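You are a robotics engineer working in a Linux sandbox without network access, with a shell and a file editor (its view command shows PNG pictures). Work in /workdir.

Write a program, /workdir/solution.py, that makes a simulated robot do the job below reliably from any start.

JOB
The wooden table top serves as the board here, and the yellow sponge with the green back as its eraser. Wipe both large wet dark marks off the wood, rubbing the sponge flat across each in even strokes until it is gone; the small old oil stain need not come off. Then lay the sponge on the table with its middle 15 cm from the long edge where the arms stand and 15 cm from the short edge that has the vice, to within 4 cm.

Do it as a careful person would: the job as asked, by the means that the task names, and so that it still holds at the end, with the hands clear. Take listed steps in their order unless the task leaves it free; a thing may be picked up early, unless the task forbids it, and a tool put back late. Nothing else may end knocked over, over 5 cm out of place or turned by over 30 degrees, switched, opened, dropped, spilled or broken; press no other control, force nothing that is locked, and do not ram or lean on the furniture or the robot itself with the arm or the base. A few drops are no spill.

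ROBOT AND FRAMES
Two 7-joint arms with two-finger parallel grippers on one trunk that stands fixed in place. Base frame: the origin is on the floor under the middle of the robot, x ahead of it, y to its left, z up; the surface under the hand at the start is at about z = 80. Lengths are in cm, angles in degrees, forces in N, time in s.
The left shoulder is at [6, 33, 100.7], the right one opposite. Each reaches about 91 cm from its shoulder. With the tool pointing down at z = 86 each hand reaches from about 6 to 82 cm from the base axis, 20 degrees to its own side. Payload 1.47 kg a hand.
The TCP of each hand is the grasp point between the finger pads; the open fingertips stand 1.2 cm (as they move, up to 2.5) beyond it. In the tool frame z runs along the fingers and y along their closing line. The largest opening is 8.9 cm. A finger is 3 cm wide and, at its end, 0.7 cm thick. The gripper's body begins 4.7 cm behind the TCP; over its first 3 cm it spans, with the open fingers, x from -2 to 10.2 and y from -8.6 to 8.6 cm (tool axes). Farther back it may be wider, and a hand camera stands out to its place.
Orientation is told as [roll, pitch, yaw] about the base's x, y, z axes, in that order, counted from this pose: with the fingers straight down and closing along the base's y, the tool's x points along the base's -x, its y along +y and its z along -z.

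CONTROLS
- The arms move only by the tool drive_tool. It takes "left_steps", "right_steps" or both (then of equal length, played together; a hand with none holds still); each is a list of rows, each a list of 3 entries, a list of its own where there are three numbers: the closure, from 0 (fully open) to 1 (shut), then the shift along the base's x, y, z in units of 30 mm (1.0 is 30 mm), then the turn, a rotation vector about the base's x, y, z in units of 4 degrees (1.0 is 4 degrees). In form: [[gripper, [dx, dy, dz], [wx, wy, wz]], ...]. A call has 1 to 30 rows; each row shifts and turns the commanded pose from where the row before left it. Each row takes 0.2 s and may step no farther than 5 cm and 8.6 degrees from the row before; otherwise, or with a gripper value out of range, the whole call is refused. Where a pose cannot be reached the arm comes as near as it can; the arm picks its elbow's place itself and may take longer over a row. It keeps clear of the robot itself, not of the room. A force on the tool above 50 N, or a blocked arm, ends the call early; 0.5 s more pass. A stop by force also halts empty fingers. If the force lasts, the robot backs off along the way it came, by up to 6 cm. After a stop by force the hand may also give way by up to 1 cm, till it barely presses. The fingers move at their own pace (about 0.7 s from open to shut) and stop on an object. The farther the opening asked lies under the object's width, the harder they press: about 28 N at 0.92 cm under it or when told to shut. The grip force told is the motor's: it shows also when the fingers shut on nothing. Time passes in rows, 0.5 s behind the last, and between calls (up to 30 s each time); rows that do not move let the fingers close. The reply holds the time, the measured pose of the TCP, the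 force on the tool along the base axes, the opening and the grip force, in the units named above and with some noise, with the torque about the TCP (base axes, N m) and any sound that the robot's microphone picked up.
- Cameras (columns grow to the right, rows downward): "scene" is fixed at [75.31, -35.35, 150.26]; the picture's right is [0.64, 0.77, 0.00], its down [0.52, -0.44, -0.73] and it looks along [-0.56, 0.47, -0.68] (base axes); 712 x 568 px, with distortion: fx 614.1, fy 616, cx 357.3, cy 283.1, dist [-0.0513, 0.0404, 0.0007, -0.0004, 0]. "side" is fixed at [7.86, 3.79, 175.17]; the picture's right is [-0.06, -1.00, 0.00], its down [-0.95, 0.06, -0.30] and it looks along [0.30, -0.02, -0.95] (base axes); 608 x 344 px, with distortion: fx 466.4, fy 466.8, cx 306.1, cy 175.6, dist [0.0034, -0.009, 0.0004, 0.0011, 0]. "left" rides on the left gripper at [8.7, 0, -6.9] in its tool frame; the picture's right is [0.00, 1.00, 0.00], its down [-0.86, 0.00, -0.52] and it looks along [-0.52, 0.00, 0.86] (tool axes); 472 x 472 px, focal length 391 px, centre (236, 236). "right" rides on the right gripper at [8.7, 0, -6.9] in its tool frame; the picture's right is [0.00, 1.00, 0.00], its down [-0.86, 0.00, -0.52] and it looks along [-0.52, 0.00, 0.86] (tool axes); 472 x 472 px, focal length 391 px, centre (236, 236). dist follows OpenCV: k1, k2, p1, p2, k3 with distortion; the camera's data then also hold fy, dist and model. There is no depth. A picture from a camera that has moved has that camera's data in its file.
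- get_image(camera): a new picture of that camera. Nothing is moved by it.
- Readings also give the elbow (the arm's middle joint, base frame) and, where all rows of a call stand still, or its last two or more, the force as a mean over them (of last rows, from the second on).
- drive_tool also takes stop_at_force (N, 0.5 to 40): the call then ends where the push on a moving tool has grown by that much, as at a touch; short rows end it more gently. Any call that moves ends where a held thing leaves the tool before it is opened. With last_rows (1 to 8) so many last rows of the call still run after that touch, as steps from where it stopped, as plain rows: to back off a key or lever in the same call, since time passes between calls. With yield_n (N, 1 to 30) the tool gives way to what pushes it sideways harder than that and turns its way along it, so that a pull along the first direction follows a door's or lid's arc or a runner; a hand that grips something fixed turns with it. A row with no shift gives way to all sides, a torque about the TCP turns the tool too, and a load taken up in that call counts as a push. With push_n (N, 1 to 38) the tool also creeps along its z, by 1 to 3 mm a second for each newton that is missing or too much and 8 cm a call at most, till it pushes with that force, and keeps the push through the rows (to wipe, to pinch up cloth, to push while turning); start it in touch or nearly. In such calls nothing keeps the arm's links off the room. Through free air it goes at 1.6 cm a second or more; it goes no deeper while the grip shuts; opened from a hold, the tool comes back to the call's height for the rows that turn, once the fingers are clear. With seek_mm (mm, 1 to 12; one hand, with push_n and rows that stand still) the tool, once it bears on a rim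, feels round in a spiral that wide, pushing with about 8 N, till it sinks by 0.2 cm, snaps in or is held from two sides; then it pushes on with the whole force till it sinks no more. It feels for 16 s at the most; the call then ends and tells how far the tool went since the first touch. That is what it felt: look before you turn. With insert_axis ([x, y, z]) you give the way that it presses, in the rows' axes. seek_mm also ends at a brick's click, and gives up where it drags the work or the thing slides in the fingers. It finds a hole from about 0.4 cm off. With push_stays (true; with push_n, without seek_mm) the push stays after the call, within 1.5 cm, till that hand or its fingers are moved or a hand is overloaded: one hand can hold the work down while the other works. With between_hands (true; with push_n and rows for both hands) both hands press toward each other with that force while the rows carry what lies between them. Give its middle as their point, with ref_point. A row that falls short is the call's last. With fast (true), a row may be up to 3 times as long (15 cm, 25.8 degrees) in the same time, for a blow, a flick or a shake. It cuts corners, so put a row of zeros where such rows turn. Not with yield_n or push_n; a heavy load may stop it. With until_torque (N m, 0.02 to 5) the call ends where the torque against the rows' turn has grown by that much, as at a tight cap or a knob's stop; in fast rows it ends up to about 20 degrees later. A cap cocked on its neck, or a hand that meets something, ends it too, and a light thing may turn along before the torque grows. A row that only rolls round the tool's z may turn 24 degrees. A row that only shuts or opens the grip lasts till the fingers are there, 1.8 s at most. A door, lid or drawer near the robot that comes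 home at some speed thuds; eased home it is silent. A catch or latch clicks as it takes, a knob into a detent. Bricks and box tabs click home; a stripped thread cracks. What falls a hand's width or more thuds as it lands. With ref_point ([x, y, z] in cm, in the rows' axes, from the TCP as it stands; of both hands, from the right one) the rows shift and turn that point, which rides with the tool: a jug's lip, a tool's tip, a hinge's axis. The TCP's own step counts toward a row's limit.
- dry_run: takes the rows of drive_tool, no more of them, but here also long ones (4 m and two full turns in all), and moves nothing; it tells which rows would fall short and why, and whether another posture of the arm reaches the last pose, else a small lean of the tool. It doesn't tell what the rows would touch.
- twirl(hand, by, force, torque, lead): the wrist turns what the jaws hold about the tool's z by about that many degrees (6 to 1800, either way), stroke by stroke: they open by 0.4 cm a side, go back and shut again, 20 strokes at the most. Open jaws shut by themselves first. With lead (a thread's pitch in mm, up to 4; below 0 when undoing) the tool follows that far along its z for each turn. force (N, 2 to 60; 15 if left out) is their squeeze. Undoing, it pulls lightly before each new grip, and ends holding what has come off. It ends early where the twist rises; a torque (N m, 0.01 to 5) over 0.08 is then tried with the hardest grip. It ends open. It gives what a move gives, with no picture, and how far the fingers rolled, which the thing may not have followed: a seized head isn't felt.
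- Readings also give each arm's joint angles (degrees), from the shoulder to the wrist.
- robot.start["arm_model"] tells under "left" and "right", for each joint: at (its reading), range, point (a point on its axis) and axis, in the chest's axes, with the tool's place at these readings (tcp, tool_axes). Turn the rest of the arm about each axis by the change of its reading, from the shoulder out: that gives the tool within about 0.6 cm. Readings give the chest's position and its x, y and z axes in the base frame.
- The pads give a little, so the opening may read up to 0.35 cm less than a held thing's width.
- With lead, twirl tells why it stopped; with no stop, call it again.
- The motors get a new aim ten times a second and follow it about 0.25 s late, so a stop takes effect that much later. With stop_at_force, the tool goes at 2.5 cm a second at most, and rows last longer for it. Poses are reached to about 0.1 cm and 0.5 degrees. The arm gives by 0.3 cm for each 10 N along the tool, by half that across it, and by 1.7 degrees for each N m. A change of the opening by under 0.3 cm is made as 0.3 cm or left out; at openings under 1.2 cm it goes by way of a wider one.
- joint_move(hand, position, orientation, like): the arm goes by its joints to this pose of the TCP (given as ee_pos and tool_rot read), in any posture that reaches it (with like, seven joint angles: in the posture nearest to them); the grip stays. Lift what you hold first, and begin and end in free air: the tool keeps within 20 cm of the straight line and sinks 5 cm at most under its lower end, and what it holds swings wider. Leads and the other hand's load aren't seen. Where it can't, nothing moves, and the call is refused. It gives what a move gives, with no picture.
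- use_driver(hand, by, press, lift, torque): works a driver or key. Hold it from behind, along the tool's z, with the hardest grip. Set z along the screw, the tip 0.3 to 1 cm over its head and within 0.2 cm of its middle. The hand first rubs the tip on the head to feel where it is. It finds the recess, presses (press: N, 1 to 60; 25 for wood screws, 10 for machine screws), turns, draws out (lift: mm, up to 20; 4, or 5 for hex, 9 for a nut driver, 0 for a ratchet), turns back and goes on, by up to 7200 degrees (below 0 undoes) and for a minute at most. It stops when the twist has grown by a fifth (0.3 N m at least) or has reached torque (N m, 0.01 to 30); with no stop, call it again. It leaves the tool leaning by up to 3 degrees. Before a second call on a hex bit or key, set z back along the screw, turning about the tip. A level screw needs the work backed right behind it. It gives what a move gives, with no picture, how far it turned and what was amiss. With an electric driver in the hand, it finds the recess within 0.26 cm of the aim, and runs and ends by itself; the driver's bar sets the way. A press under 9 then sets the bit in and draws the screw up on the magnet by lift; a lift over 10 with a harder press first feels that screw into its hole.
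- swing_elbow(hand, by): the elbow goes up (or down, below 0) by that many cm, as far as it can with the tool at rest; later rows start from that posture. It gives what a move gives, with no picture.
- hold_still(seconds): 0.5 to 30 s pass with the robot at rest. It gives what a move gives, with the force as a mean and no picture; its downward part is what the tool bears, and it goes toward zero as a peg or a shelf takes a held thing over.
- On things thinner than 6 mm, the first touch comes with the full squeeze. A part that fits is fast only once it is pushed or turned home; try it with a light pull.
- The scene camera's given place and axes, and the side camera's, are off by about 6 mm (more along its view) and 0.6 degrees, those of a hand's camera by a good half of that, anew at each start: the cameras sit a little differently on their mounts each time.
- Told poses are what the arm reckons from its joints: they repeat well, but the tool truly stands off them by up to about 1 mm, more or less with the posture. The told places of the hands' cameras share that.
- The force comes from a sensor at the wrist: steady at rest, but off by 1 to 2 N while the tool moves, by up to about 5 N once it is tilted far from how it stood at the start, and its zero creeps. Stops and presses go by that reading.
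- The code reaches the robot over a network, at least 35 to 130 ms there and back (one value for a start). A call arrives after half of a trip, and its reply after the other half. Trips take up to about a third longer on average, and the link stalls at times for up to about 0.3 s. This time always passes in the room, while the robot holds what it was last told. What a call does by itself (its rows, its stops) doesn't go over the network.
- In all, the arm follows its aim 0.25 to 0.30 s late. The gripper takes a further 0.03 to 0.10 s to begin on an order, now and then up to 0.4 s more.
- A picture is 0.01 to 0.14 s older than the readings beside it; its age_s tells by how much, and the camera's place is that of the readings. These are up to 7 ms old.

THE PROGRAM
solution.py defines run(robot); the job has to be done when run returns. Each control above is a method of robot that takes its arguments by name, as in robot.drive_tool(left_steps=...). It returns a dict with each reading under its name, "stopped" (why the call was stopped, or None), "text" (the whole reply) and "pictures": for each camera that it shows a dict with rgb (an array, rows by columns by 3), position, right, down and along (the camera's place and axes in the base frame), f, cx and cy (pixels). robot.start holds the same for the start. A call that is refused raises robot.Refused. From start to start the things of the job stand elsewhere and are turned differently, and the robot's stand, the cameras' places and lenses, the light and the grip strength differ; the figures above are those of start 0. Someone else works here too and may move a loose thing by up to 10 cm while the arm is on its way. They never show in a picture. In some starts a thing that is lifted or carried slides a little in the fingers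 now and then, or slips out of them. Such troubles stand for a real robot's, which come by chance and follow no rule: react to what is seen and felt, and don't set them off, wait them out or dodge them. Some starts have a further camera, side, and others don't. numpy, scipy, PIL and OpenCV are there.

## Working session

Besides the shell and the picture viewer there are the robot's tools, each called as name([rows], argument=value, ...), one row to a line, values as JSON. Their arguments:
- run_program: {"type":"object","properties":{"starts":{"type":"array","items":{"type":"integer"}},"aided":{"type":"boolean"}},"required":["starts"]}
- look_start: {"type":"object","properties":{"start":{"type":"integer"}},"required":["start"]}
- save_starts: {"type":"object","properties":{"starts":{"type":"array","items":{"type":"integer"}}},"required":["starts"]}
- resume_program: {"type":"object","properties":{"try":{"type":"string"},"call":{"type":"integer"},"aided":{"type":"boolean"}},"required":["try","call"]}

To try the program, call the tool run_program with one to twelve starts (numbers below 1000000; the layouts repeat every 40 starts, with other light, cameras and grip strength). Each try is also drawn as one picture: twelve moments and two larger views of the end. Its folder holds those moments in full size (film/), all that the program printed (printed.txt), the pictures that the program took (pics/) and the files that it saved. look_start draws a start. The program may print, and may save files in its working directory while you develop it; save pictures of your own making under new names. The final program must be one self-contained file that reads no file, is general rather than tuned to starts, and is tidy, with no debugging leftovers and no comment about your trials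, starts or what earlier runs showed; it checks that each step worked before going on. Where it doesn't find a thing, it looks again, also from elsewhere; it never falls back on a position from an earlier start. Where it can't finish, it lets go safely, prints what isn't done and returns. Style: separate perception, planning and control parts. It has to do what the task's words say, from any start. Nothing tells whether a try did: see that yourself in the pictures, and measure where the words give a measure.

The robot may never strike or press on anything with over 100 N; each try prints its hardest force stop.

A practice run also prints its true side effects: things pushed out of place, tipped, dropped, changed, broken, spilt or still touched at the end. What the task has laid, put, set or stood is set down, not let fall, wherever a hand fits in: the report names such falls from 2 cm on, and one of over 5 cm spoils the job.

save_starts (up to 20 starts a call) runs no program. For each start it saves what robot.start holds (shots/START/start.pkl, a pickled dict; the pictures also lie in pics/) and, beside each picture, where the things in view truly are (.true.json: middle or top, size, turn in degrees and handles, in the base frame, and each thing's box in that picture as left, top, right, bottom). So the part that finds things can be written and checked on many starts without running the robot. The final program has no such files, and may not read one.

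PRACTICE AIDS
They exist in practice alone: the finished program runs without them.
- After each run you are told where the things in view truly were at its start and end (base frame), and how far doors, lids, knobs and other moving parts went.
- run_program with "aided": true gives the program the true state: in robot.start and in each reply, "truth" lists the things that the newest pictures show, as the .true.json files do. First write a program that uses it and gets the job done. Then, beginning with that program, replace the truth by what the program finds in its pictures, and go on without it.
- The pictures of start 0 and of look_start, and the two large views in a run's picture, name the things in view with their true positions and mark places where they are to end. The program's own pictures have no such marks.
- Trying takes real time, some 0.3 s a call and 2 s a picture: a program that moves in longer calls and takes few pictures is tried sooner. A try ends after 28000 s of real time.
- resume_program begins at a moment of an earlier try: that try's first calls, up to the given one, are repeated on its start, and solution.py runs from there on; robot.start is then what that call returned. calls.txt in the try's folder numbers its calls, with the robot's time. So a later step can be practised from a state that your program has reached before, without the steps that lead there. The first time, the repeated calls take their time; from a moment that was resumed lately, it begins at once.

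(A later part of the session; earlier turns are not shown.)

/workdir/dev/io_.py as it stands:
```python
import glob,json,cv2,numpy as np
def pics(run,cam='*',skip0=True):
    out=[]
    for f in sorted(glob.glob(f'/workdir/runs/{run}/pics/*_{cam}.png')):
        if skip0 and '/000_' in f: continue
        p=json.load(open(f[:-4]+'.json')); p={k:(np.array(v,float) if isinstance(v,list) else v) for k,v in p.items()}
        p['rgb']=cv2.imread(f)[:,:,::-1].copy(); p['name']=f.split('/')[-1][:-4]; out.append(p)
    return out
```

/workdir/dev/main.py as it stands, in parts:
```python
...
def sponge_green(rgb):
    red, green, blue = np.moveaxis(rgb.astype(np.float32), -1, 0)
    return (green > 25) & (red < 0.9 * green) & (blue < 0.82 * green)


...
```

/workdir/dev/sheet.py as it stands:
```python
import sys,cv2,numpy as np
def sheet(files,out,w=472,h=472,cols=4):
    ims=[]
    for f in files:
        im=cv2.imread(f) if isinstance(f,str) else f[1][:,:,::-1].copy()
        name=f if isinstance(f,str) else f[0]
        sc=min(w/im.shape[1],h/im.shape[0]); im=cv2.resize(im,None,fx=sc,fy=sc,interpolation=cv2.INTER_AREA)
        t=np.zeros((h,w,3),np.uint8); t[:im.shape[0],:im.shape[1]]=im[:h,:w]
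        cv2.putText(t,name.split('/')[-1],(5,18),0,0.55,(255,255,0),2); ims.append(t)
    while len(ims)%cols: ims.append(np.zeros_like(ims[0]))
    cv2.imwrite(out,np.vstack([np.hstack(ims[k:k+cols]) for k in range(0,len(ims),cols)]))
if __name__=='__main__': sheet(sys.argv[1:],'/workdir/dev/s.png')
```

run_program(starts=[0,3,12,9,8,5,6,10,13,14,17,19], aided=true)

```text
start 0: the program ran to its end; ended at 296 s after 130 calls; force stops 0; side effects: none; picture: runs/007_start0/film.png
truly, at the start (base frame, cm): sponge middle [43.9, 23.8, 81.6]; vice jaw middle [62.0, 42.0, 87.0], slid to -0.0 (shut 0.0, open 8.0); vice screw bar middle [62.0, 49.5, 84.6], turned to -0.0 degrees (shut 0.0, open 200.0); blue padlock shackle middle [63.2, 2.9, 80.9], slid to 0.01 (shut 0.0, open 0.9); twenty-two millimetre spanner middle [53.8, -23.9, 80.4], turned -88.0 degrees; blue padlock middle [66.2, 4.2, 80.9], turned -65.0 degrees; blue padlock key middle [68.1, 5.0, 80.9], turned -65.0 degrees
truly, at the end (base frame, cm): sponge middle [38.6, 27.9, 81.6]; twenty-four millimetre spanner middle [54.6, -51.5, 80.5], turned 91.0 degrees; vice screw bar middle [62.0, 49.5, 84.6], turned to -0.0 degrees (shut 0.0, open 200.0); vice jaw middle [62.0, 42.0, 87.0], slid to -0.0 (shut 0.0, open 8.0)
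truly, parts that move: vice jaw slides from 0 (shut) to 80 (open) mm: -0 at the start, -0 to -0 on the way, -0 at the end; vice screw bar turns from 0 (shut) to 200 (open) degrees: -0 at the start, -0 to -0 on the way, -0 at the end; blue padlock shackle slides from 0 (shut) to 9 (open) mm: 0.1 at the start, 0.1 to 0.1 on the way, 0.1 at the end; small padlock shackle slides from 0 (shut) to 8 (open) mm: 0.1 at the start, 0.1 to 0.1 on the way, 0.1 at the end; big padlock shackle slides from 0 (shut) to 11 (open) mm: 0.1 at the start, 0.1 to 0.1 on the way, 0.1 at the end
Done: both marks are wiped off and the sponge lies on its place.

start 3: the program ran to its end; ended at 376 s after 141 calls; force stops 0; side effects: none; picture: runs/007_start3/film.png
truly, at the start (base frame, cm): sponge middle [47.7, -6.4, 81.6]; wooden table top top [67.5, -40.0, 80.0], turned -90.0 degrees; twenty-two millimetre spanner middle [53.8, -28.9, 80.4], turned -88.0 degrees; vice jaw middle [62.0, 37.0, 87.0], slid to -0.0 (shut 0.0, open 8.0); blue padlock shackle middle [63.2, -2.1, 80.9], slid to 0.01 (shut 0.0, open 0.9); blue padlock middle [66.2, -0.8, 80.9], turned -65.0 degrees; blue padlock key middle [68.1, 0.0, 80.9], turned -65.0 degrees; seventeen millimetre spanner middle [77.1, -29.3, 80.3], turned -109.0 degrees; big padlock key middle [81.0, -8.1, 80.1], turned 20.0 degrees
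truly, at the end (base frame, cm): sponge middle [38.2, 22.9, 81.6]; twenty-four millimetre spanner middle [54.6, -56.5, 80.5], turned 91.0 degrees
truly, parts that move: vice jaw slides from 0 (shut) to 80 (open) mm: -0 at the start, -0 to -0 on the way, -0 at the end; blue padlock shackle slides from 0 (shut) to 9 (open) mm: 0.1 at the start, 0.1 to 0.1 on the way, 0.1 at the end; vice screw bar turns from 0 (shut) to 200 (open) degrees: -0 at the start, -0 to -0 on the way, -0 at the end
Done: both marks are wiped off and the sponge lies on its place.

start 12: the program ran to its end; ended at 356 s after 139 calls; force stops 0; side effects: none; picture: runs/007_start12/film.png
truly, at the start (base frame, cm): sponge middle [57.6, 0.8, 81.6]; twenty-two millimetre spanner middle [58.8, -28.9, 80.4], turned -88.0 degrees; vice jaw middle [67.0, 37.0, 87.0], slid to -0.0 (shut 0.0, open 8.0); vice screw bar middle [67.0, 44.5, 84.6], turned to -0.0 degrees (shut 0.0, open 200.0); blue padlock shackle middle [68.2, -2.1, 80.9], slid to 0.01 (shut 0.0, open 0.9); blue padlock middle [71.2, -0.8, 80.9], turned -65.0 degrees; blue padlock key middle [73.1, 0.0, 80.9], turned -65.0 degrees
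truly, at the end (base frame, cm): sponge middle [43.8, 23.3, 81.6]
truly, parts that move: vice jaw slides from 0 (shut) to 80 (open) mm: -0 at the start, -0 to -0 on the way, -0 at the end; vice screw bar turns from 0 (shut) to 200 (open) degrees: -0 at the start, -0 to -0 on the way, -0 at the end; blue padlock shackle slides from 0 (shut) to 9 (open) mm: 0.1 at the start, 0.1 to 0.1 on the way, 0.1 at the end; hasp turns from 0 (shut) to 175 (open) degrees: 0 at the start, 0 to 0 on the way, 0 at the end; green padlock shackle slides from 0 (shut) to 8 (open) mm: 0.1 at the start, 0.1 to 0.1 on the way, 0.1 at the end
Done: both marks are wiped off and the sponge lies on its place.

start 9: the program ran to its end; ended at 136 s after 87 calls; force stops 0; side effects: none; picture: runs/007_start9/film.png
truly, at the start (base frame, cm): sponge middle [74.4, 20.0, 81.6]; wooden table top top [72.5, -35.0, 80.0], turned -90.0 degrees; vice jaw middle [67.0, 42.0, 87.0], slid to -0.0 (shut 0.0, open 8.0); twenty-two millimetre spanner middle [58.8, -23.9, 80.4], turned -88.0 degrees; blue padlock shackle middle [68.2, 2.9, 80.9], slid to 0.01 (shut 0.0, open 0.9); blue padlock middle [71.2, 4.2, 80.9], turned -65.0 degrees; vice screw bar middle [67.0, 49.5, 84.6], turned to -0.0 degrees (shut 0.0, open 200.0); blue padlock key middle [73.1, 5.0, 80.9], turned -65.0 degrees; small padlock shackle middle [74.6, -33.2, 84.4], slid to 0.01 (shut 0.0, open 0.8); small padlock middle [74.6, -33.2, 81.6], turned 145.0 degrees
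truly, at the end (base frame, cm): sponge middle [43.5, 28.6, 81.6]; wooden table top top [72.5, -35.0, 80.0], turned -90.0 degrees; twenty-four millimetre spanner middle [59.6, -51.5, 80.5], turned 91.0 degrees
truly, parts that move: vice jaw slides from 0 (shut) to 80 (open) mm: -0 at the start, -0 to -0 on the way, -0 at the end; blue padlock shackle slides from 0 (shut) to 9 (open) mm: 0.1 at the start, 0.1 to 0.1 on the way, 0.1 at the end; vice screw bar turns from 0 (shut) to 200 (open) degrees: -0 at the start, -0 to -0 on the way, -0 at the end; small padlock shackle slides from 0 (shut) to 8 (open) mm: 0.1 at the start, 0.1 to 0.1 on the way, 0.1 at the end; hasp turns from 0 (shut) to 175 (open) degrees: 0 at the start, 0 to 0 on the way, 0 at the end; green padlock shackle slides from 0 (shut) to 8 (open) mm: 0.1 at the start, 0.1 to 0.1 on the way, 0.1 at the end; wooden box lid turns from 0 (shut) to 105 (open) degrees: -0 at the start, -0 to -0 on the way, -0 at the end; blue padlock cylinder turns from 0 (shut) to 75 (open) degrees: -0 at the start, -0 to -0 on the way, -0 at the end
Done: both marks are wiped off and the sponge lies on its place.

start 8: the program ran to its end; ended at 130 s after 74 calls; force stops 0; side effects: none; picture: runs/007_start8/film.png
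truly, at the start (base frame, cm): sponge middle [71.4, 9.9, 81.6]; wooden table top top [72.5, -45.0, 80.0], turned -90.0 degrees; vice jaw middle [67.0, 32.0, 87.0], slid to -0.0 (shut 0.0, open 8.0); vice screw bar middle [67.0, 39.5, 84.6], turned to -0.0 degrees (shut 0.0, open 200.0); twenty-two millimetre spanner middle [58.8, -33.9, 80.4], turned -88.0 degrees
truly, at the end (base frame, cm): sponge middle [44.2, 17.9, 81.6]; wooden table top top [72.5, -45.0, 80.0], turned -90.0 degrees; twenty-four millimetre spanner middle [59.6, -61.5, 80.5], turned 91.0 degrees
truly, parts that move: vice jaw slides from 0 (shut) to 80 (open) mm: -0 at the start, -0 to -0 on the way, -0 at the end; vice screw bar turns from 0 (shut) to 200 (open) degrees: -0 at the start, -0 to -0 on the way, -0 at the end; blue padlock shackle slides from 0 (shut) to 9 (open) mm: 0.1 at the start, 0.1 to 0.1 on the way, 0.1 at the end; small padlock shackle slides from 0 (shut) to 8 (open) mm: 0.1 at the start, 0.1 to 0.1 on the way, 0.1 at the end; wooden box lid turns from 0 (shut) to 105 (open) degrees: -0 at the start, -0 to -0 on the way, -0 at the end; blue padlock cylinder turns from 0 (shut) to 75 (open) degrees: -0 at the start, -0 to -0 on the way, -0 at the end
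Done: both marks are wiped off and the sponge lies on its place.

start 5: the program ran to its end; ended at 330 s after 271 calls; force stops 0; side effects: sponge was laid on the spill, not wiped over it; picture: runs/007_start5/film.png
truly, at the start (base frame, cm): sponge middle [70.5, 17.6, 81.6]; wooden table top top [72.5, -40.0, 80.0], turned -90.0 degrees; vice jaw middle [67.0, 37.0, 87.0], slid to -0.0 (shut 0.0, open 8.0); twenty-two millimetre spanner middle [58.8, -28.9, 80.4], turned -88.0 degrees; vice screw bar middle [67.0, 44.5, 84.6], turned to -0.0 degrees (shut 0.0, open 200.0); blue padlock shackle middle [68.2, -2.1, 80.9], slid to 0.01 (shut 0.0, open 0.9); blue padlock middle [71.2, -0.8, 80.9], turned -65.0 degrees
truly, at the end (base frame, cm): sponge middle [65.6, 20.0, 81.6]; wooden table top top [72.5, -40.0, 80.0], turned -90.0 degrees; twenty-four millimetre spanner middle [59.6, -56.5, 80.5], turned 91.0 degrees
truly, parts that move: vice jaw slides from 0 (shut) to 80 (open) mm: -0 at the start, -0 to -0 on the way, 0 at the end; vice screw bar turns from 0 (shut) to 200 (open) degrees: -0 at the start, -0 to -0 on the way, 0 at the end; blue padlock shackle slides from 0 (shut) to 9 (open) mm: 0.1 at the start, 0.1 to 0.1 on the way, 0.1 at the end; small padlock shackle slides from 0 (shut) to 8 (open) mm: 0.1 at the start, 0.1 to 0.1 on the way, 0.1 at the end; hasp turns from 0 (shut) to 175 (open) degrees: 0 at the start, 0 to 0 on the way, 0 at the end; green padlock shackle slides from 0 (shut) to 8 (open) mm: 0.1 at the start, 0.1 to 0.1 on the way, 0.1 at the end; wooden box lid turns from 0 (shut) to 105 (open) degrees: -0 at the start, -0 to -0 on the way, -0 at the end
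Stopped: the sponge could not be kept in hand
Not done: 2 of the wet marks not seen to be gone; the sponge is not laid on its place

start 6: the program ran to its end; ended at 262 s after 230 calls; force stops 0; side effects: sponge was laid on the spill, not wiped over it; sponge was let fall 3 cm into its place; picture: runs/007_start6/film.png
truly, at the start (base frame, cm): sponge middle [60.9, 8.6, 81.6]; wooden table top top [62.5, -45.0, 80.0], turned -90.0 degrees; vice jaw middle [57.0, 32.0, 87.0], slid to -0.0 (shut 0.0, open 8.0); vice screw bar middle [57.0, 39.5, 84.6], turned to -0.0 degrees (shut 0.0, open 200.0); twenty-two millimetre spanner middle [48.8, -33.9, 80.4], turned -88.0 degrees; blue padlock shackle middle [58.2, -7.1, 80.9], slid to 0.01 (shut 0.0, open 0.9); blue padlock middle [61.2, -5.8, 80.9], turned -65.0 degrees; blue padlock key middle [63.1, -5.0, 80.9], turned -65.0 degrees; small padlock shackle middle [64.6, -43.2, 84.4], slid to 0.01 (shut 0.0, open 0.8); small padlock middle [64.6, -43.2, 81.6], turned 145.0 degrees; seventeen millimetre spanner middle [72.1, -34.3, 80.3], turned -109.0 degrees; big padlock key middle [76.0, -13.1, 80.1], turned 20.0 degrees
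truly, at the end (base frame, cm): sponge middle [57.7, 14.7, 81.6]; wooden table top top [62.5, -45.0, 80.0], turned -90.0 degrees; twenty-four millimetre spanner middle [49.6, -61.5, 80.5], turned 91.0 degrees; twenty-two millimetre spanner middle [48.8, -33.9, 80.4], turned -88.0 degrees; vice screw bar middle [57.0, 39.5, 84.6], turned to 0.0 degrees (shut 0.0, open 200.0)
truly, parts that move: vice jaw slides from 0 (shut) to 80 (open) mm: -0 at the start, -0 to -0 on the way, 0 at the end; vice screw bar turns from 0 (shut) to 200 (open) degrees: -0 at the start, -0 to -0 on the way, 0 at the end; blue padlock shackle slides from 0 (shut) to 9 (open) mm: 0.1 at the start, 0.1 to 0.1 on the way, 0.1 at the end; small padlock shackle slides from 0 (shut) to 8 (open) mm: 0.1 at the start, 0.1 to 0.1 on the way, 0.1 at the end; hasp turns from 0 (shut) to 175 (open) degrees: 0 at the start, 0 to 0 on the way, 0 at the end; green padlock shackle slides from 0 (shut) to 8 (open) mm: 0.1 at the start, 0.1 to 0.1 on the way, 0.1 at the end; wooden box lid turns from 0 (shut) to 105 (open) degrees: -0 at the start, -0 to -0 on the way, -0 at the end; blue padlock cylinder turns from 0 (shut) to 75 (open) degrees: -0 at the start, -0 to -0 on the way, -0 at the end
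Stopped: the sponge could not be kept in hand
Not done: 2 of the wet marks not seen to be gone; the sponge is not laid on its place

start 10: the program ran to its end; ended at 120 s after 68 calls; force stops 0; side effects: none; picture: runs/007_start10/film.png
truly, at the start (base frame, cm): sponge middle [65.8, 8.5, 81.6]; twenty-two millimetre spanner middle [53.8, -28.9, 80.4], turned -88.0 degrees; blue padlock shackle middle [63.2, -2.1, 80.9], slid to 0.01 (shut 0.0, open 0.9); blue padlock middle [66.2, -0.8, 80.9], turned -65.0 degrees; vice jaw middle [62.0, 37.0, 87.0], slid to -0.0 (shut 0.0, open 8.0); blue padlock key middle [68.1, 0.0, 80.9], turned -65.0 degrees; vice screw bar middle [62.0, 44.5, 84.6], turned to -0.0 degrees (shut 0.0, open 200.0); small padlock shackle middle [69.6, -38.2, 84.4], slid to 0.01 (shut 0.0, open 0.8); small padlock middle [69.6, -38.2, 81.6], turned 145.0 degrees; seventeen millimetre spanner middle [77.1, -29.3, 80.3], turned -109.0 degrees; big padlock key middle [81.0, -8.1, 80.1], turned 20.0 degrees
truly, at the end (base frame, cm): sponge middle [39.5, 22.8, 81.6]; twenty-four millimetre spanner middle [54.6, -56.5, 80.5], turned 91.0 degrees; large lock nut middle [57.0, -75.5, 81.3], turned -90.0 degrees
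truly, parts that move: blue padlock shackle slides from 0 (shut) to 9 (open) mm: 0.1 at the start, 0.1 to 0.1 on the way, 0.1 at the end; vice jaw slides from 0 (shut) to 80 (open) mm: -0 at the start, -0 to -0 on the way, -0 at the end; vice screw bar turns from 0 (shut) to 200 (open) degrees: -0 at the start, -0 to -0 on the way, -0 at the end; small padlock shackle slides from 0 (shut) to 8 (open) mm: 0.1 at the start, 0.1 to 0.1 on the way, 0.1 at the end; hasp turns from 0 (shut) to 175 (open) degrees: 0 at the start, 0 to 0 on the way, 0 at the end; green padlock shackle slides from 0 (shut) to 8 (open) mm: 0.1 at the start, 0.1 to 0.1 on the way, 0.1 at the end; wooden box lid turns from 0 (shut) to 105 (open) degrees: -0 at the start, -0 to -0 on the way, -0 at the end; blue padlock cylinder turns from 0 (shut) to 75 (open) degrees: -0 at the start, -0 to -0 on the way, -0 at the end
Done: both marks are wiped off and the sponge lies on its place.

start 13: the program ran to its end; ended at 77 s after 43 calls; force stops 0; side effects: sponge was laid on the spill, not wiped over it; picture: runs/007_start13/film.png
truly, at the start (base frame, cm): sponge middle [49.7, 15.2, 81.6]; vice jaw middle [62.0, 37.0, 87.0], slid to -0.0 (shut 0.0, open 8.0); twenty-two millimetre spanner middle [53.8, -28.9, 80.4], turned -88.0 degrees; blue padlock shackle middle [63.2, -2.1, 80.9], slid to 0.01 (shut 0.0, open 0.9); blue padlock middle [66.2, -0.8, 80.9], turned -65.0 degrees; vice screw bar middle [62.0, 44.5, 84.6], turned to -0.0 degrees (shut 0.0, open 200.0); blue padlock key middle [68.1, 0.0, 80.9], turned -65.0 degrees; small padlock shackle middle [69.6, -38.2, 84.4], slid to 0.01 (shut 0.0, open 0.8); small padlock middle [69.6, -38.2, 81.6],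 turned 145.0 degrees; seventeen millimetre spanner middle [77.1, -29.3, 80.3], turned -109.0 degrees; big padlock key middle [81.0, -8.1, 80.1], turned 20.0 degrees
truly, at the end (base frame, cm): sponge middle [38.8, 23.0, 81.6]
truly, parts that move: vice jaw slides from 0 (shut) to 80 (open) mm: -0 at the start, -0 to -0 on the way, -0 at the end; blue padlock shackle slides from 0 (shut) to 9 (open) mm: 0.1 at the start, 0.1 to 0.1 on the way, 0.1 at the end; vice screw bar turns from 0 (shut) to 200 (open) degrees: -0 at the start, -0 to -0 on the way, -0 at the end; small padlock shackle slides from 0 (shut) to 8 (open) mm: 0.1 at the start, 0.1 to 0.1 on the way, 0.1 at the end; hasp turns from 0 (shut) to 175 (open) degrees: 0 at the start, 0 to 0 on the way, 0 at the end; green padlock shackle slides from 0 (shut) to 8 (open) mm: 0.1 at the start, 0.1 to 0.1 on the way, 0.1 at the end; wooden box lid turns from 0 (shut) to 105 (open) degrees: -0 at the start, -0 to -0 on the way, -0 at the end
Done: both marks are wiped off and the sponge lies on its place.

start 14: the program ran to its end; ended at 89 s after 54 calls; force stops 0; side effects: none; picture: runs/007_start14/film.png
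truly, at the start (base frame, cm): sponge middle [52.5, -11.7, 81.6]; twenty-two millimetre spanner middle [53.8, -28.9, 80.4], turned -88.0 degrees; vice jaw middle [62.0, 37.0, 87.0], slid to -0.0 (shut 0.0, open 8.0); blue padlock shackle middle [63.2, -2.1, 80.9], slid to 0.01 (shut 0.0, open 0.9); blue padlock middle [66.2, -0.8, 80.9], turned -65.0 degrees; vice screw bar middle [62.0, 44.5, 84.6], turned to -0.0 degrees (shut 0.0, open 200.0); blue padlock key middle [68.1, 0.0, 80.9], turned -65.0 degrees; seventeen millimetre spanner middle [77.1, -29.3, 80.3], turned -109.0 degrees
truly, at the end (base frame, cm): sponge middle [38.5, 23.3, 81.6]; twenty-four millimetre spanner middle [54.6, -56.5, 80.5], turned 91.0 degrees; vice screw bar middle [62.0, 44.5, 84.6], turned to -0.0 degrees (shut 0.0, open 200.0)
truly, parts that move: vice jaw slides from 0 (shut) to 80 (open) mm: -0 at the start, -0 to -0 on the way, -0 at the end; blue padlock shackle slides from 0 (shut) to 9 (open) mm: 0.1 at the start, 0.1 to 0.1 on the way, 0.1 at the end; vice screw bar turns from 0 (shut) to 200 (open) degrees: -0 at the start, -0 to -0 on the way, -0 at the end; hasp turns from 0 (shut) to 175 (open) degrees: 0 at the start, 0 to 0 on the way, 0 at the end; green padlock shackle slides from 0 (shut) to 8 (open) mm: 0.1 at the start, 0.1 to 0.1 on the way, 0.1 at the end; wooden box lid turns from 0 (shut) to 105 (open) degrees: -0 at the start, -0 to -0 on the way, -0 at the end
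Done: both marks are wiped off and the sponge lies on its place.

start 17: the program ran to its end; ended at 102 s after 62 calls; force stops 0; side effects: none; picture: runs/007_start17/film.png
truly, at the start (base frame, cm): sponge middle [57.2, -2.2, 81.6]; wooden table top top [67.5, -40.0, 80.0], turned -90.0 degrees; twenty-two millimetre spanner middle [53.8, -28.9, 80.4], turned -88.0 degrees; blue padlock shackle middle [63.2, -2.1, 80.9], slid to 0.01 (shut 0.0, open 0.9); vice jaw middle [62.0, 37.0, 87.0], slid to -0.0 (shut 0.0, open 8.0); blue padlock middle [66.2, -0.8, 80.9], turned -65.0 degrees; blue padlock key middle [68.1, 0.0, 80.9], turned -65.0 degrees; seventeen millimetre spanner middle [77.1, -29.3, 80.3], turned -109.0 degrees; big padlock key middle [81.0, -8.1, 80.1], turned 20.0 degrees
truly, at the end (base frame, cm): sponge middle [39.1, 23.2, 81.6]; wooden table top top [67.5, -40.0, 80.0], turned -90.0 degrees; twenty-four millimetre spanner middle [54.6, -56.5, 80.5], turned 91.0 degrees; vice screw bar middle [62.0, 44.5, 84.6], turned to -0.0 degrees (shut 0.0, open 200.0)
truly, parts that move: blue padlock shackle slides from 0 (shut) to 9 (open) mm: 0.1 at the start, 0.1 to 0.1 on the way, 0.1 at the end; vice jaw slides from 0 (shut) to 80 (open) mm: -0 at the start, -0 to -0 on the way, -0 at the end; vice screw bar turns from 0 (shut) to 200 (open) degrees: -0 at the start, -0 to -0 on the way, -0 at the end; small padlock shackle slides from 0 (shut) to 8 (open) mm: 0.1 at the start, 0.1 to 0.1 on the way, 0.1 at the end
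Done: both marks are wiped off and the sponge lies on its place.

start 19: the program ran to its end; ended at 107 s after 62 calls; force stops 0; side effects: none; picture: runs/007_start19/film.png
truly, at the start (base frame, cm): sponge middle [58.5, 10.6, 81.6]; wooden table top top [62.5, -40.0, 80.0], turned -90.0 degrees; twenty-two millimetre spanner middle [48.8, -28.9, 80.4], turned -88.0 degrees; vice jaw middle [57.0, 37.0, 87.0], slid to -0.0 (shut 0.0, open 8.0); blue padlock shackle middle [58.2, -2.1, 80.9], slid to 0.01 (shut 0.0, open 0.9); blue padlock middle [61.2, -0.8, 80.9], turned -65.0 degrees; vice screw bar middle [57.0, 44.5, 84.6], turned to -0.0 degrees (shut 0.0, open 200.0); blue padlock key middle [63.1, 0.0, 80.9], turned -65.0 degrees; small padlock shackle middle [64.6, -38.2, 84.4], slid to 0.01 (shut 0.0, open 0.8); small padlock middle [64.6, -38.2, 81.6], turned 145.0 degrees; seventeen millimetre spanner middle [72.1, -29.3, 80.3], turned -109.0 degrees; big padlock key middle [76.0, -8.1, 80.1], turned 20.0 degrees; small padlock key middle [78.9, -13.2, 80.1], turned -20.0 degrees
truly, at the end (base frame, cm): sponge middle [34.9, 23.1, 81.6]; wooden table top top [62.5, -40.0, 80.0], turned -90.0 degrees; twenty-four millimetre spanner middle [49.6, -56.5, 80.5], turned 91.0 degrees; vice screw bar middle [57.0, 44.5, 84.6], turned to -0.0 degrees (shut 0.0, open 200.0); large lock nut middle [52.0, -75.5, 81.3], turned -90.0 degrees; vice jaw middle [57.0, 37.0, 87.0], slid to -0.0 (shut 0.0, open 8.0)
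truly, parts that move: vice jaw slides from 0 (shut) to 80 (open) mm: -0 at the start, -0 to -0 on the way, -0 at the end; blue padlock shackle slides from 0 (shut) to 9 (open) mm: 0.1 at the start, 0.1 to 0.1 on the way, 0.1 at the end; vice screw bar turns from 0 (shut) to 200 (open) degrees: -0 at the start, -0 to -0 on the way, -0 at the end; small padlock shackle slides from 0 (shut) to 8 (open) mm: 0.1 at the start, 0.1 to 0.1 on the way, 0.1 at the end; hasp turns from 0 (shut) to 175 (open) degrees: 0 at the start, 0 to 0 on the way, 0 at the end; green padlock shackle slides from 0 (shut) to 8 (open) mm: 0.1 at the start, 0.1 to 0.1 on the way, 0.1 at the end; wooden box lid turns from 0 (shut) to 105 (open) degrees: -0 at the start, -0 to -0 on the way, -0 at the end; blue padlock cylinder turns from 0 (shut) to 75 (open) degrees: -0 at the start, -0 to -0 on the way, -0 at the end
Done: both marks are wiped off and the sponge lies on its place.
```

```bash
cd /workdir; f(){ sed -n '/SCENARIO placed/,$p' runs/007_start$1/log.txt | cut -c1-125 | sed 's/stopped in row.*/STOP/' | head -$2; }; f 5 26; echo; f 6 26; echo; sed -n '/SCENARIO hook/,$p' runs/007_start13/log.txt | cut -c1-100 | head -40
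```

```text
  58.2 SCENARIO placed [66.77983483 22.84068878] 180
  58.2 = plan_next (M(45,5) left)
  58.2 > pick_up left
  62.1     l 16  P(70.5,17.9,98.2 y157 l0) F [0.4, -0.1, 1.2] w 8.04 0.1 j7 -6.5 
  62.1 = find_sponge S(65.8,20.1 y180)
  62.1 = plan_next (M(45,5) left)
  62.1 > pick_up left
  63.7     l 3  P(65.7,20.1,97.9 y180 l0) F [1.1, 0.2, 0.5] w 8.01 0.1 j7 14.3 
  63.7 = find_sponge S(65.7,20.2 y-178)
  64.7     l 1  P(65.8,20.2,95.2 y-179 l0) F [0.2, 0.2, 0.0] w 8.04 0.0 j7 15.8 
  66.8     l 3  P(65.5,20.2,90.8 y-178 l0) F [0.6, -0.5, 0.0] w 8.01 0.0 j7 16.5 
  66.8 = still_in_place True
  69.5     l 15 s P(65.7,20.1,87.0 y-179 l0) F [0.3, -0.1, 1.2] w 8.04 0.2 j7 16.4 STOP
  70.7     l 3  P(65.7,20.2,97.9 y-179 l0) F [0.7, 0.0, -0.4] w 8.01 0.1 j7 15.6 
  70.7 = plan_next (M(45,5) left)
  70.7 > pick_up left
  70.7 = find_sponge S(65.7,20.2 y-178)
  71.9     l 1  P(65.6,20.2,95.1 y-179 l0) F [0.2, -0.1, -0.6] w 8.01 0.1 j7 15.7 
  73.1     l 3  P(65.7,20.1,91.0 y-178 l0) F [0.6, 0.1, 0.2] w 8.01 0.1 j7 16.4 
  73.1 = still_in_place True
  76.0     l 16 s P(65.7,20.1,87.0 y-178 l0) F [0.9, -1.1, 1.2] w 8.01 0.0 j7 16.7 STOP
  78.0     l 3  P(65.7,20.2,97.8 y-178 l0) F [0.5, 0.2, 0.0] w 8.01 0.0 j7 15.9 
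  78.0 = plan_next (M(45,5) left)
  78.0 > pick_up left
  78.0 = find_sponge S(65.7,20.2 y-179)
  79.1     l 1  P(65.7,20.2,95.1 y-179 l0) F [0.4, 0.4, 0.1] w 8.04 0.0 j7 15.4 

  55.0 SCENARIO placed [57.17194899 16.0308303 ] 90
  55.0 = plan_next (M(35,0) right)
  55.0 > pick_up right
  60.5     r 19  P(59.4,7.5,98.3 y-150 l0) F [0.0, 0.0, -0.4] w 7.99 0.1 j7 4.9 
  60.5 = find_sponge S(57.9,14.7 y85)
  60.5 = plan_next (M(35,0) right)
  60.5 > pick_up right
  64.7     r 16  P(55.3,12.3,97.9 y84 l0) F [0.1, -0.4, 0.3] w 7.99 0.1 j7 130.8 
  64.7 = find_sponge S(57.5,15.0 y83)
  65.8     r 1  P(56.0,13.5,95.2 y82 l0) F [0.0, 0.0, 1.0] w 7.99 0.3 j7 133.3 
  67.8     r 3  P(56.6,14.1,90.7 y83 l0) F [0.0, -0.1, -0.3] w 7.99 0.1 j7 133.1 
  67.8 = still_in_place False
  69.2     r 2  P(55.1,12.8,98.1 y83 l0) F [0.2, -0.5, 0.2] w 7.99 0.2 j7 133.6 
  69.2 = plan_next (M(35,0) right)
  69.2 > pick_up right
  69.2 = find_sponge S(57.5,15.0 y82)
  71.2     r 1  P(55.8,13.4,95.0 y83 l0) F [-0.1, -0.2, -0.4] w 7.99 0.1 j7 133.5 
  73.2     r 3  P(56.6,14.2,91.0 y82 l0) F [-0.2, -0.3, -0.2] w 7.99 0.1 j7 133.9 
  73.2 = still_in_place False
  74.7     r 2  P(55.0,12.6,97.9 y82 l0) F [0.0, -0.3, -0.1] w 7.99 0.0 j7 133.2 
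  74.7 = plan_next (M(35,0) right)
  74.7 > pick_up right
  74.7 = find_sponge S(57.5,15.0 y82)
  75.8     r 1  P(55.9,13.6,95.3 y82 l0) F [-0.1, -0.3, 1.4] w 7.99 0.6 j7 133.1 
  77.1     r 3  P(56.5,14.2,90.7 y82 l1) F [-0.1, -0.1, -0.2] w 7.99 0.1 j7 133.3 
  77.1 = still_in_place False

  33.8 SCENARIO hook find_sponge
  33.8 = find_sponge S(50.0,16.1 y60)
  36.0     r 3  P(51.5,14.5,95.2 y-100 l0) F [0.1, -0.2, 0.1] w 8.01 0.1 j7 -29.7 
  37.2     r 3  P(51.4,14.6,90.9 y-100 l0) F [-0.1, 0.3, 0.6] w 8.01 0.1 j7 -29.3 
  37.2 = still_in_place False
  38.5     r 2  P(51.4,14.6,98.0 y-100 l0) F [-0.2, -0.3, 0.1] w 8.01 0.0 j7 -29.7 
  38.5 = plan_next (M(41,6) right)
  38.5 > pick_up right
  38.5 = find_sponge S(49.7,16.1 y60)
  39.9     r 3  P(49.7,16.1,95.0 y-120 l0) F [0.0, 0.3, 0.5] w 8.01 0.1 j7 -8.3 
  41.1     r 3  P(49.7,16.2,91.0 y-120 l0) F [0.2, 0.0, 0.3] w 8.01 0.1 j7 -8.1 
  41.1 = still_in_place True
  45.1     r 16 s P(49.7,16.2,83.3 y-120 l0) F [0.3, 0.2, 0.2] w 8.01 0.1 j7 -8.6 
  45.1 = still_in_place True
  46.5     r 1  P(49.7,16.2,83.7 y-120 l0) F [-0.1, -0.6, 4.4] w 4.17 8.4 j7 -8.6 
  46.5 = held_edge [234. 209.]
  47.7     r 2  P(49.6,16.2,86.7 y-120 l0) F [-0.1, 0.0, 0.1] w 4.11 7.0 j7 -8.7 
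  47.7 = plan_next (M(41,6) right)
  48.8     r 2  P(48.8,14.4,86.9 y-120 l0) F [-0.1, 0.1, 0.1] w 4.11 6.7 j7 -9.2 
  51.0     r 8  P(41.0,5.6,87.0 y180 l0) F [0.2, 0.0, 0.1] w 4.11 6.8 j7 48.2 
  51.0 = held_edge [233. 197.]
  51.0 = plan_next (M(39,-19) right)
  54.3     r 13  P(38.7,-19.5,87.0 y180 l0) F [-0.1, 0.2, 0.2] w 4.11 7.0 j7 25.4 
  54.3 = held_edge [234. 197.]
  54.3 = plan_next (None right)
  54.3 > lay
  59.4     r 22  P(39.7,23.0,87.0 y180 l0) F [0.3, 0.1, 0.4] w 4.11 7.6 j7 60.1 
  59.4 = held_edge [234. 196.]
  59.4 > let_go
  61.5     r 7 s P(39.6,23.1,83.9 y180 l0) F [-0.3, -0.2, 2.9] w 4.17 7.8 j7 60.3 
  62.7     r 1  P(39.6,23.1,83.8 y180 l0) F [0.0, -0.1, 0.3] w 8.04 0.0 j7 60.3 
  64.3     r 4  P(39.6,23.0,98.0 y180 l0) F [-0.1, 0.0, 0.4] w 8.04 0.1 j7 60.0 
  64.3 > search_sponge
  69.1     r 21  P(26.1,-58.0,108.1 y129 l0) F [0.0, 0.6, 0.3] w 8.04 0.0 j7 36.9 
  72.7     l 11  P(45.2,21.6,113.1 y163 l0) F [0.1, -0.1, 0.1] w 8.87 0.0 j7 2.2 
  72.7 = find_sponge S(39.5,22.8 y-180)
  72.7 > withdraw
  76.4     l 11  P(26.0,57.9,108.0 y-129 l0) F [-0.2, 0.1, 0.1] w 8.87 0.1 j7 24.4 
```

View /workdir/runs/007_start6/film.png

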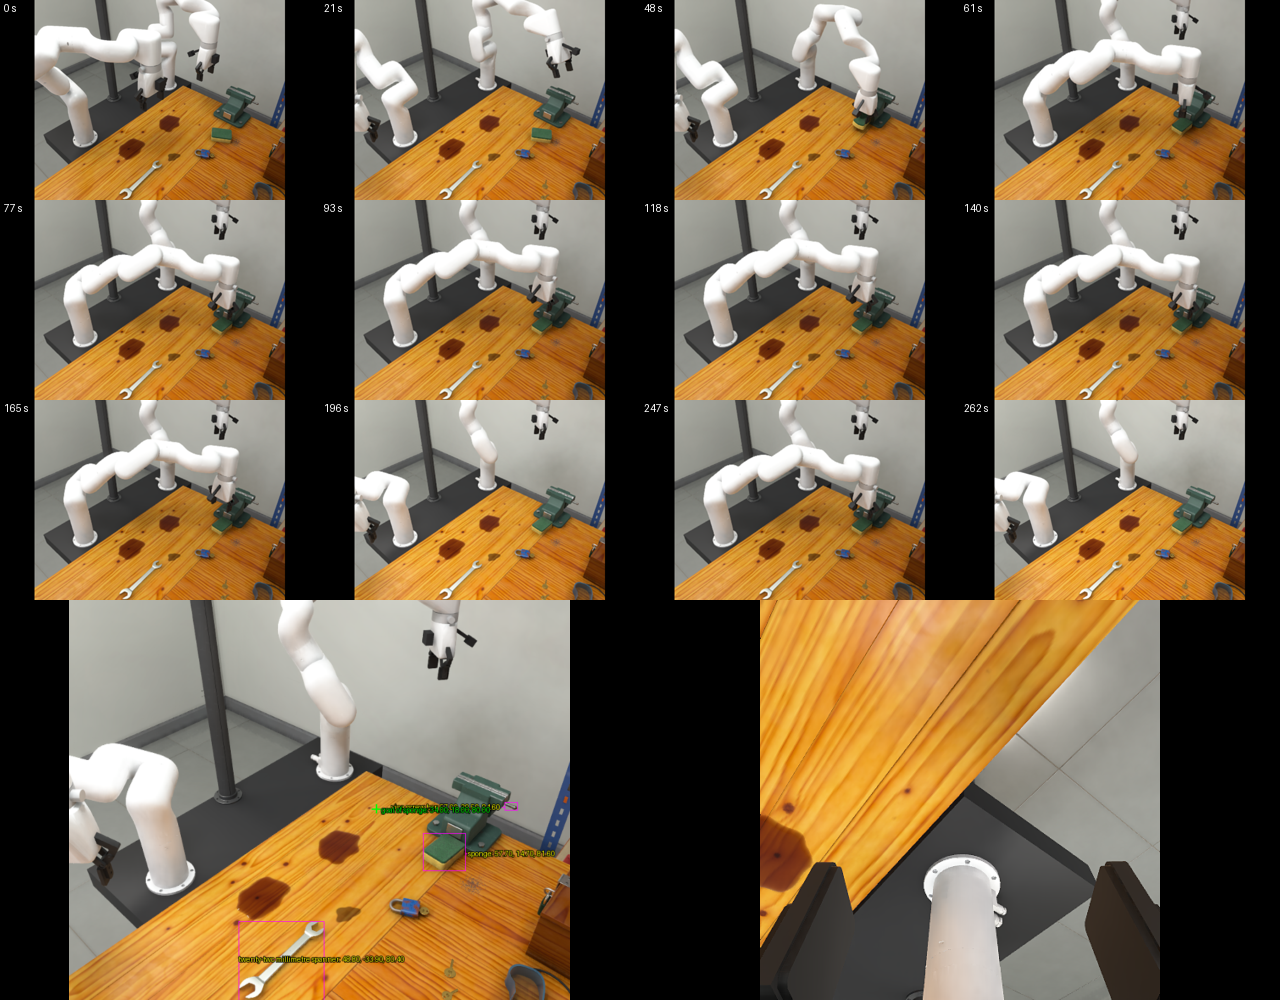

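```bash
cd /workdir && grep -B9 "SCENARIO placed" runs/007_start5/log.txt | cut -c1-190; cd dev; python - <<'EOF'
import numpy as np, cv2, main as M
from io_ import pics
from sheet import sheet
out=[]
for run,idx in (('007_start5',(10,11)),('007_start6',(10,11))):
    P=[p for p in pics(run) if 'dist' not in p]
    for i in idx:
        p=P[i]; im=p['rgb'].copy(); m=M.sponge_green(cv2.GaussianBlur(im,(0,0),1))
        cv2.drawContours(im,cv2.findContours(m.astype('u1'),cv2.RETR_LIST,cv2.CHAIN_APPROX_NONE)[0],-1,(255,0,255),1)
        out.append((run[4:]+p['name']+' z%.0f'%p['position'][2],im))
import glob
for run in ('007_start5','007_start6'):
    fs=sorted(glob.glob(f'/workdir/runs/{run}/film/*'))
    for f in fs[3:5]:
        im=cv2.imread(f)[:,:,::-1]; out.append((f.split('/')[-1],cv2.resize(im[130:390,390:650],(472,472),interpolation=cv2.INTER_CUBIC)))
sheet(out,'s.png',w=400,h=400,cols=4)
EOF
```

```text
  41.3     l 3  P(69.7,12.4,87.0 y159 l0) F [0.8, -0.3, -0.4] w 4.08 6.8 j7 2.3 
  43.5     l 8  P(53.9,14.1,87.0 y-180 l0) F [0.4, -0.2, -0.3] w 4.08 7.0 j7 26.0 
  47.0     l 11  P(66.6,21.6,86.5 y179 l0) F [-1.6, -12.3, -1.5] w 3.88 0.2 j7 14.4 
  47.8     l 1  P(66.6,21.8,86.6 y179 l1) F [-4.1, -22.7, -1.4] w 3.72 0.0 j7 14.0 
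  48.6     l 1  P(66.6,22.1,86.6 y180 l0) F [-5.1, -30.5, -2.2] w 3.72 0.0 j7 14.0 
  51.1     l 1  P(66.6,21.4,86.6 y180 l1) F [-0.5, -2.5, 1.1] w 8.13 0.0 j7 14.3 
  52.3     l 3  P(67.2,25.1,98.0 y-179 l1) F [0.5, 0.2, 0.3] w 8.01 0.0 j7 12.2 
  54.0     l 1  P(66.7,21.5,98.0 y179 l1) F [0.3, 0.3, 0.0] w 8.01 0.1 j7 13.4 
  58.2     l 14  P(26.0,57.9,107.9 y-128 l0) F [0.3, 0.0, -0.2] w 8.01 0.1 j7 9.9 
  58.2 SCENARIO placed [66.77983483 22.84068878] 180
```

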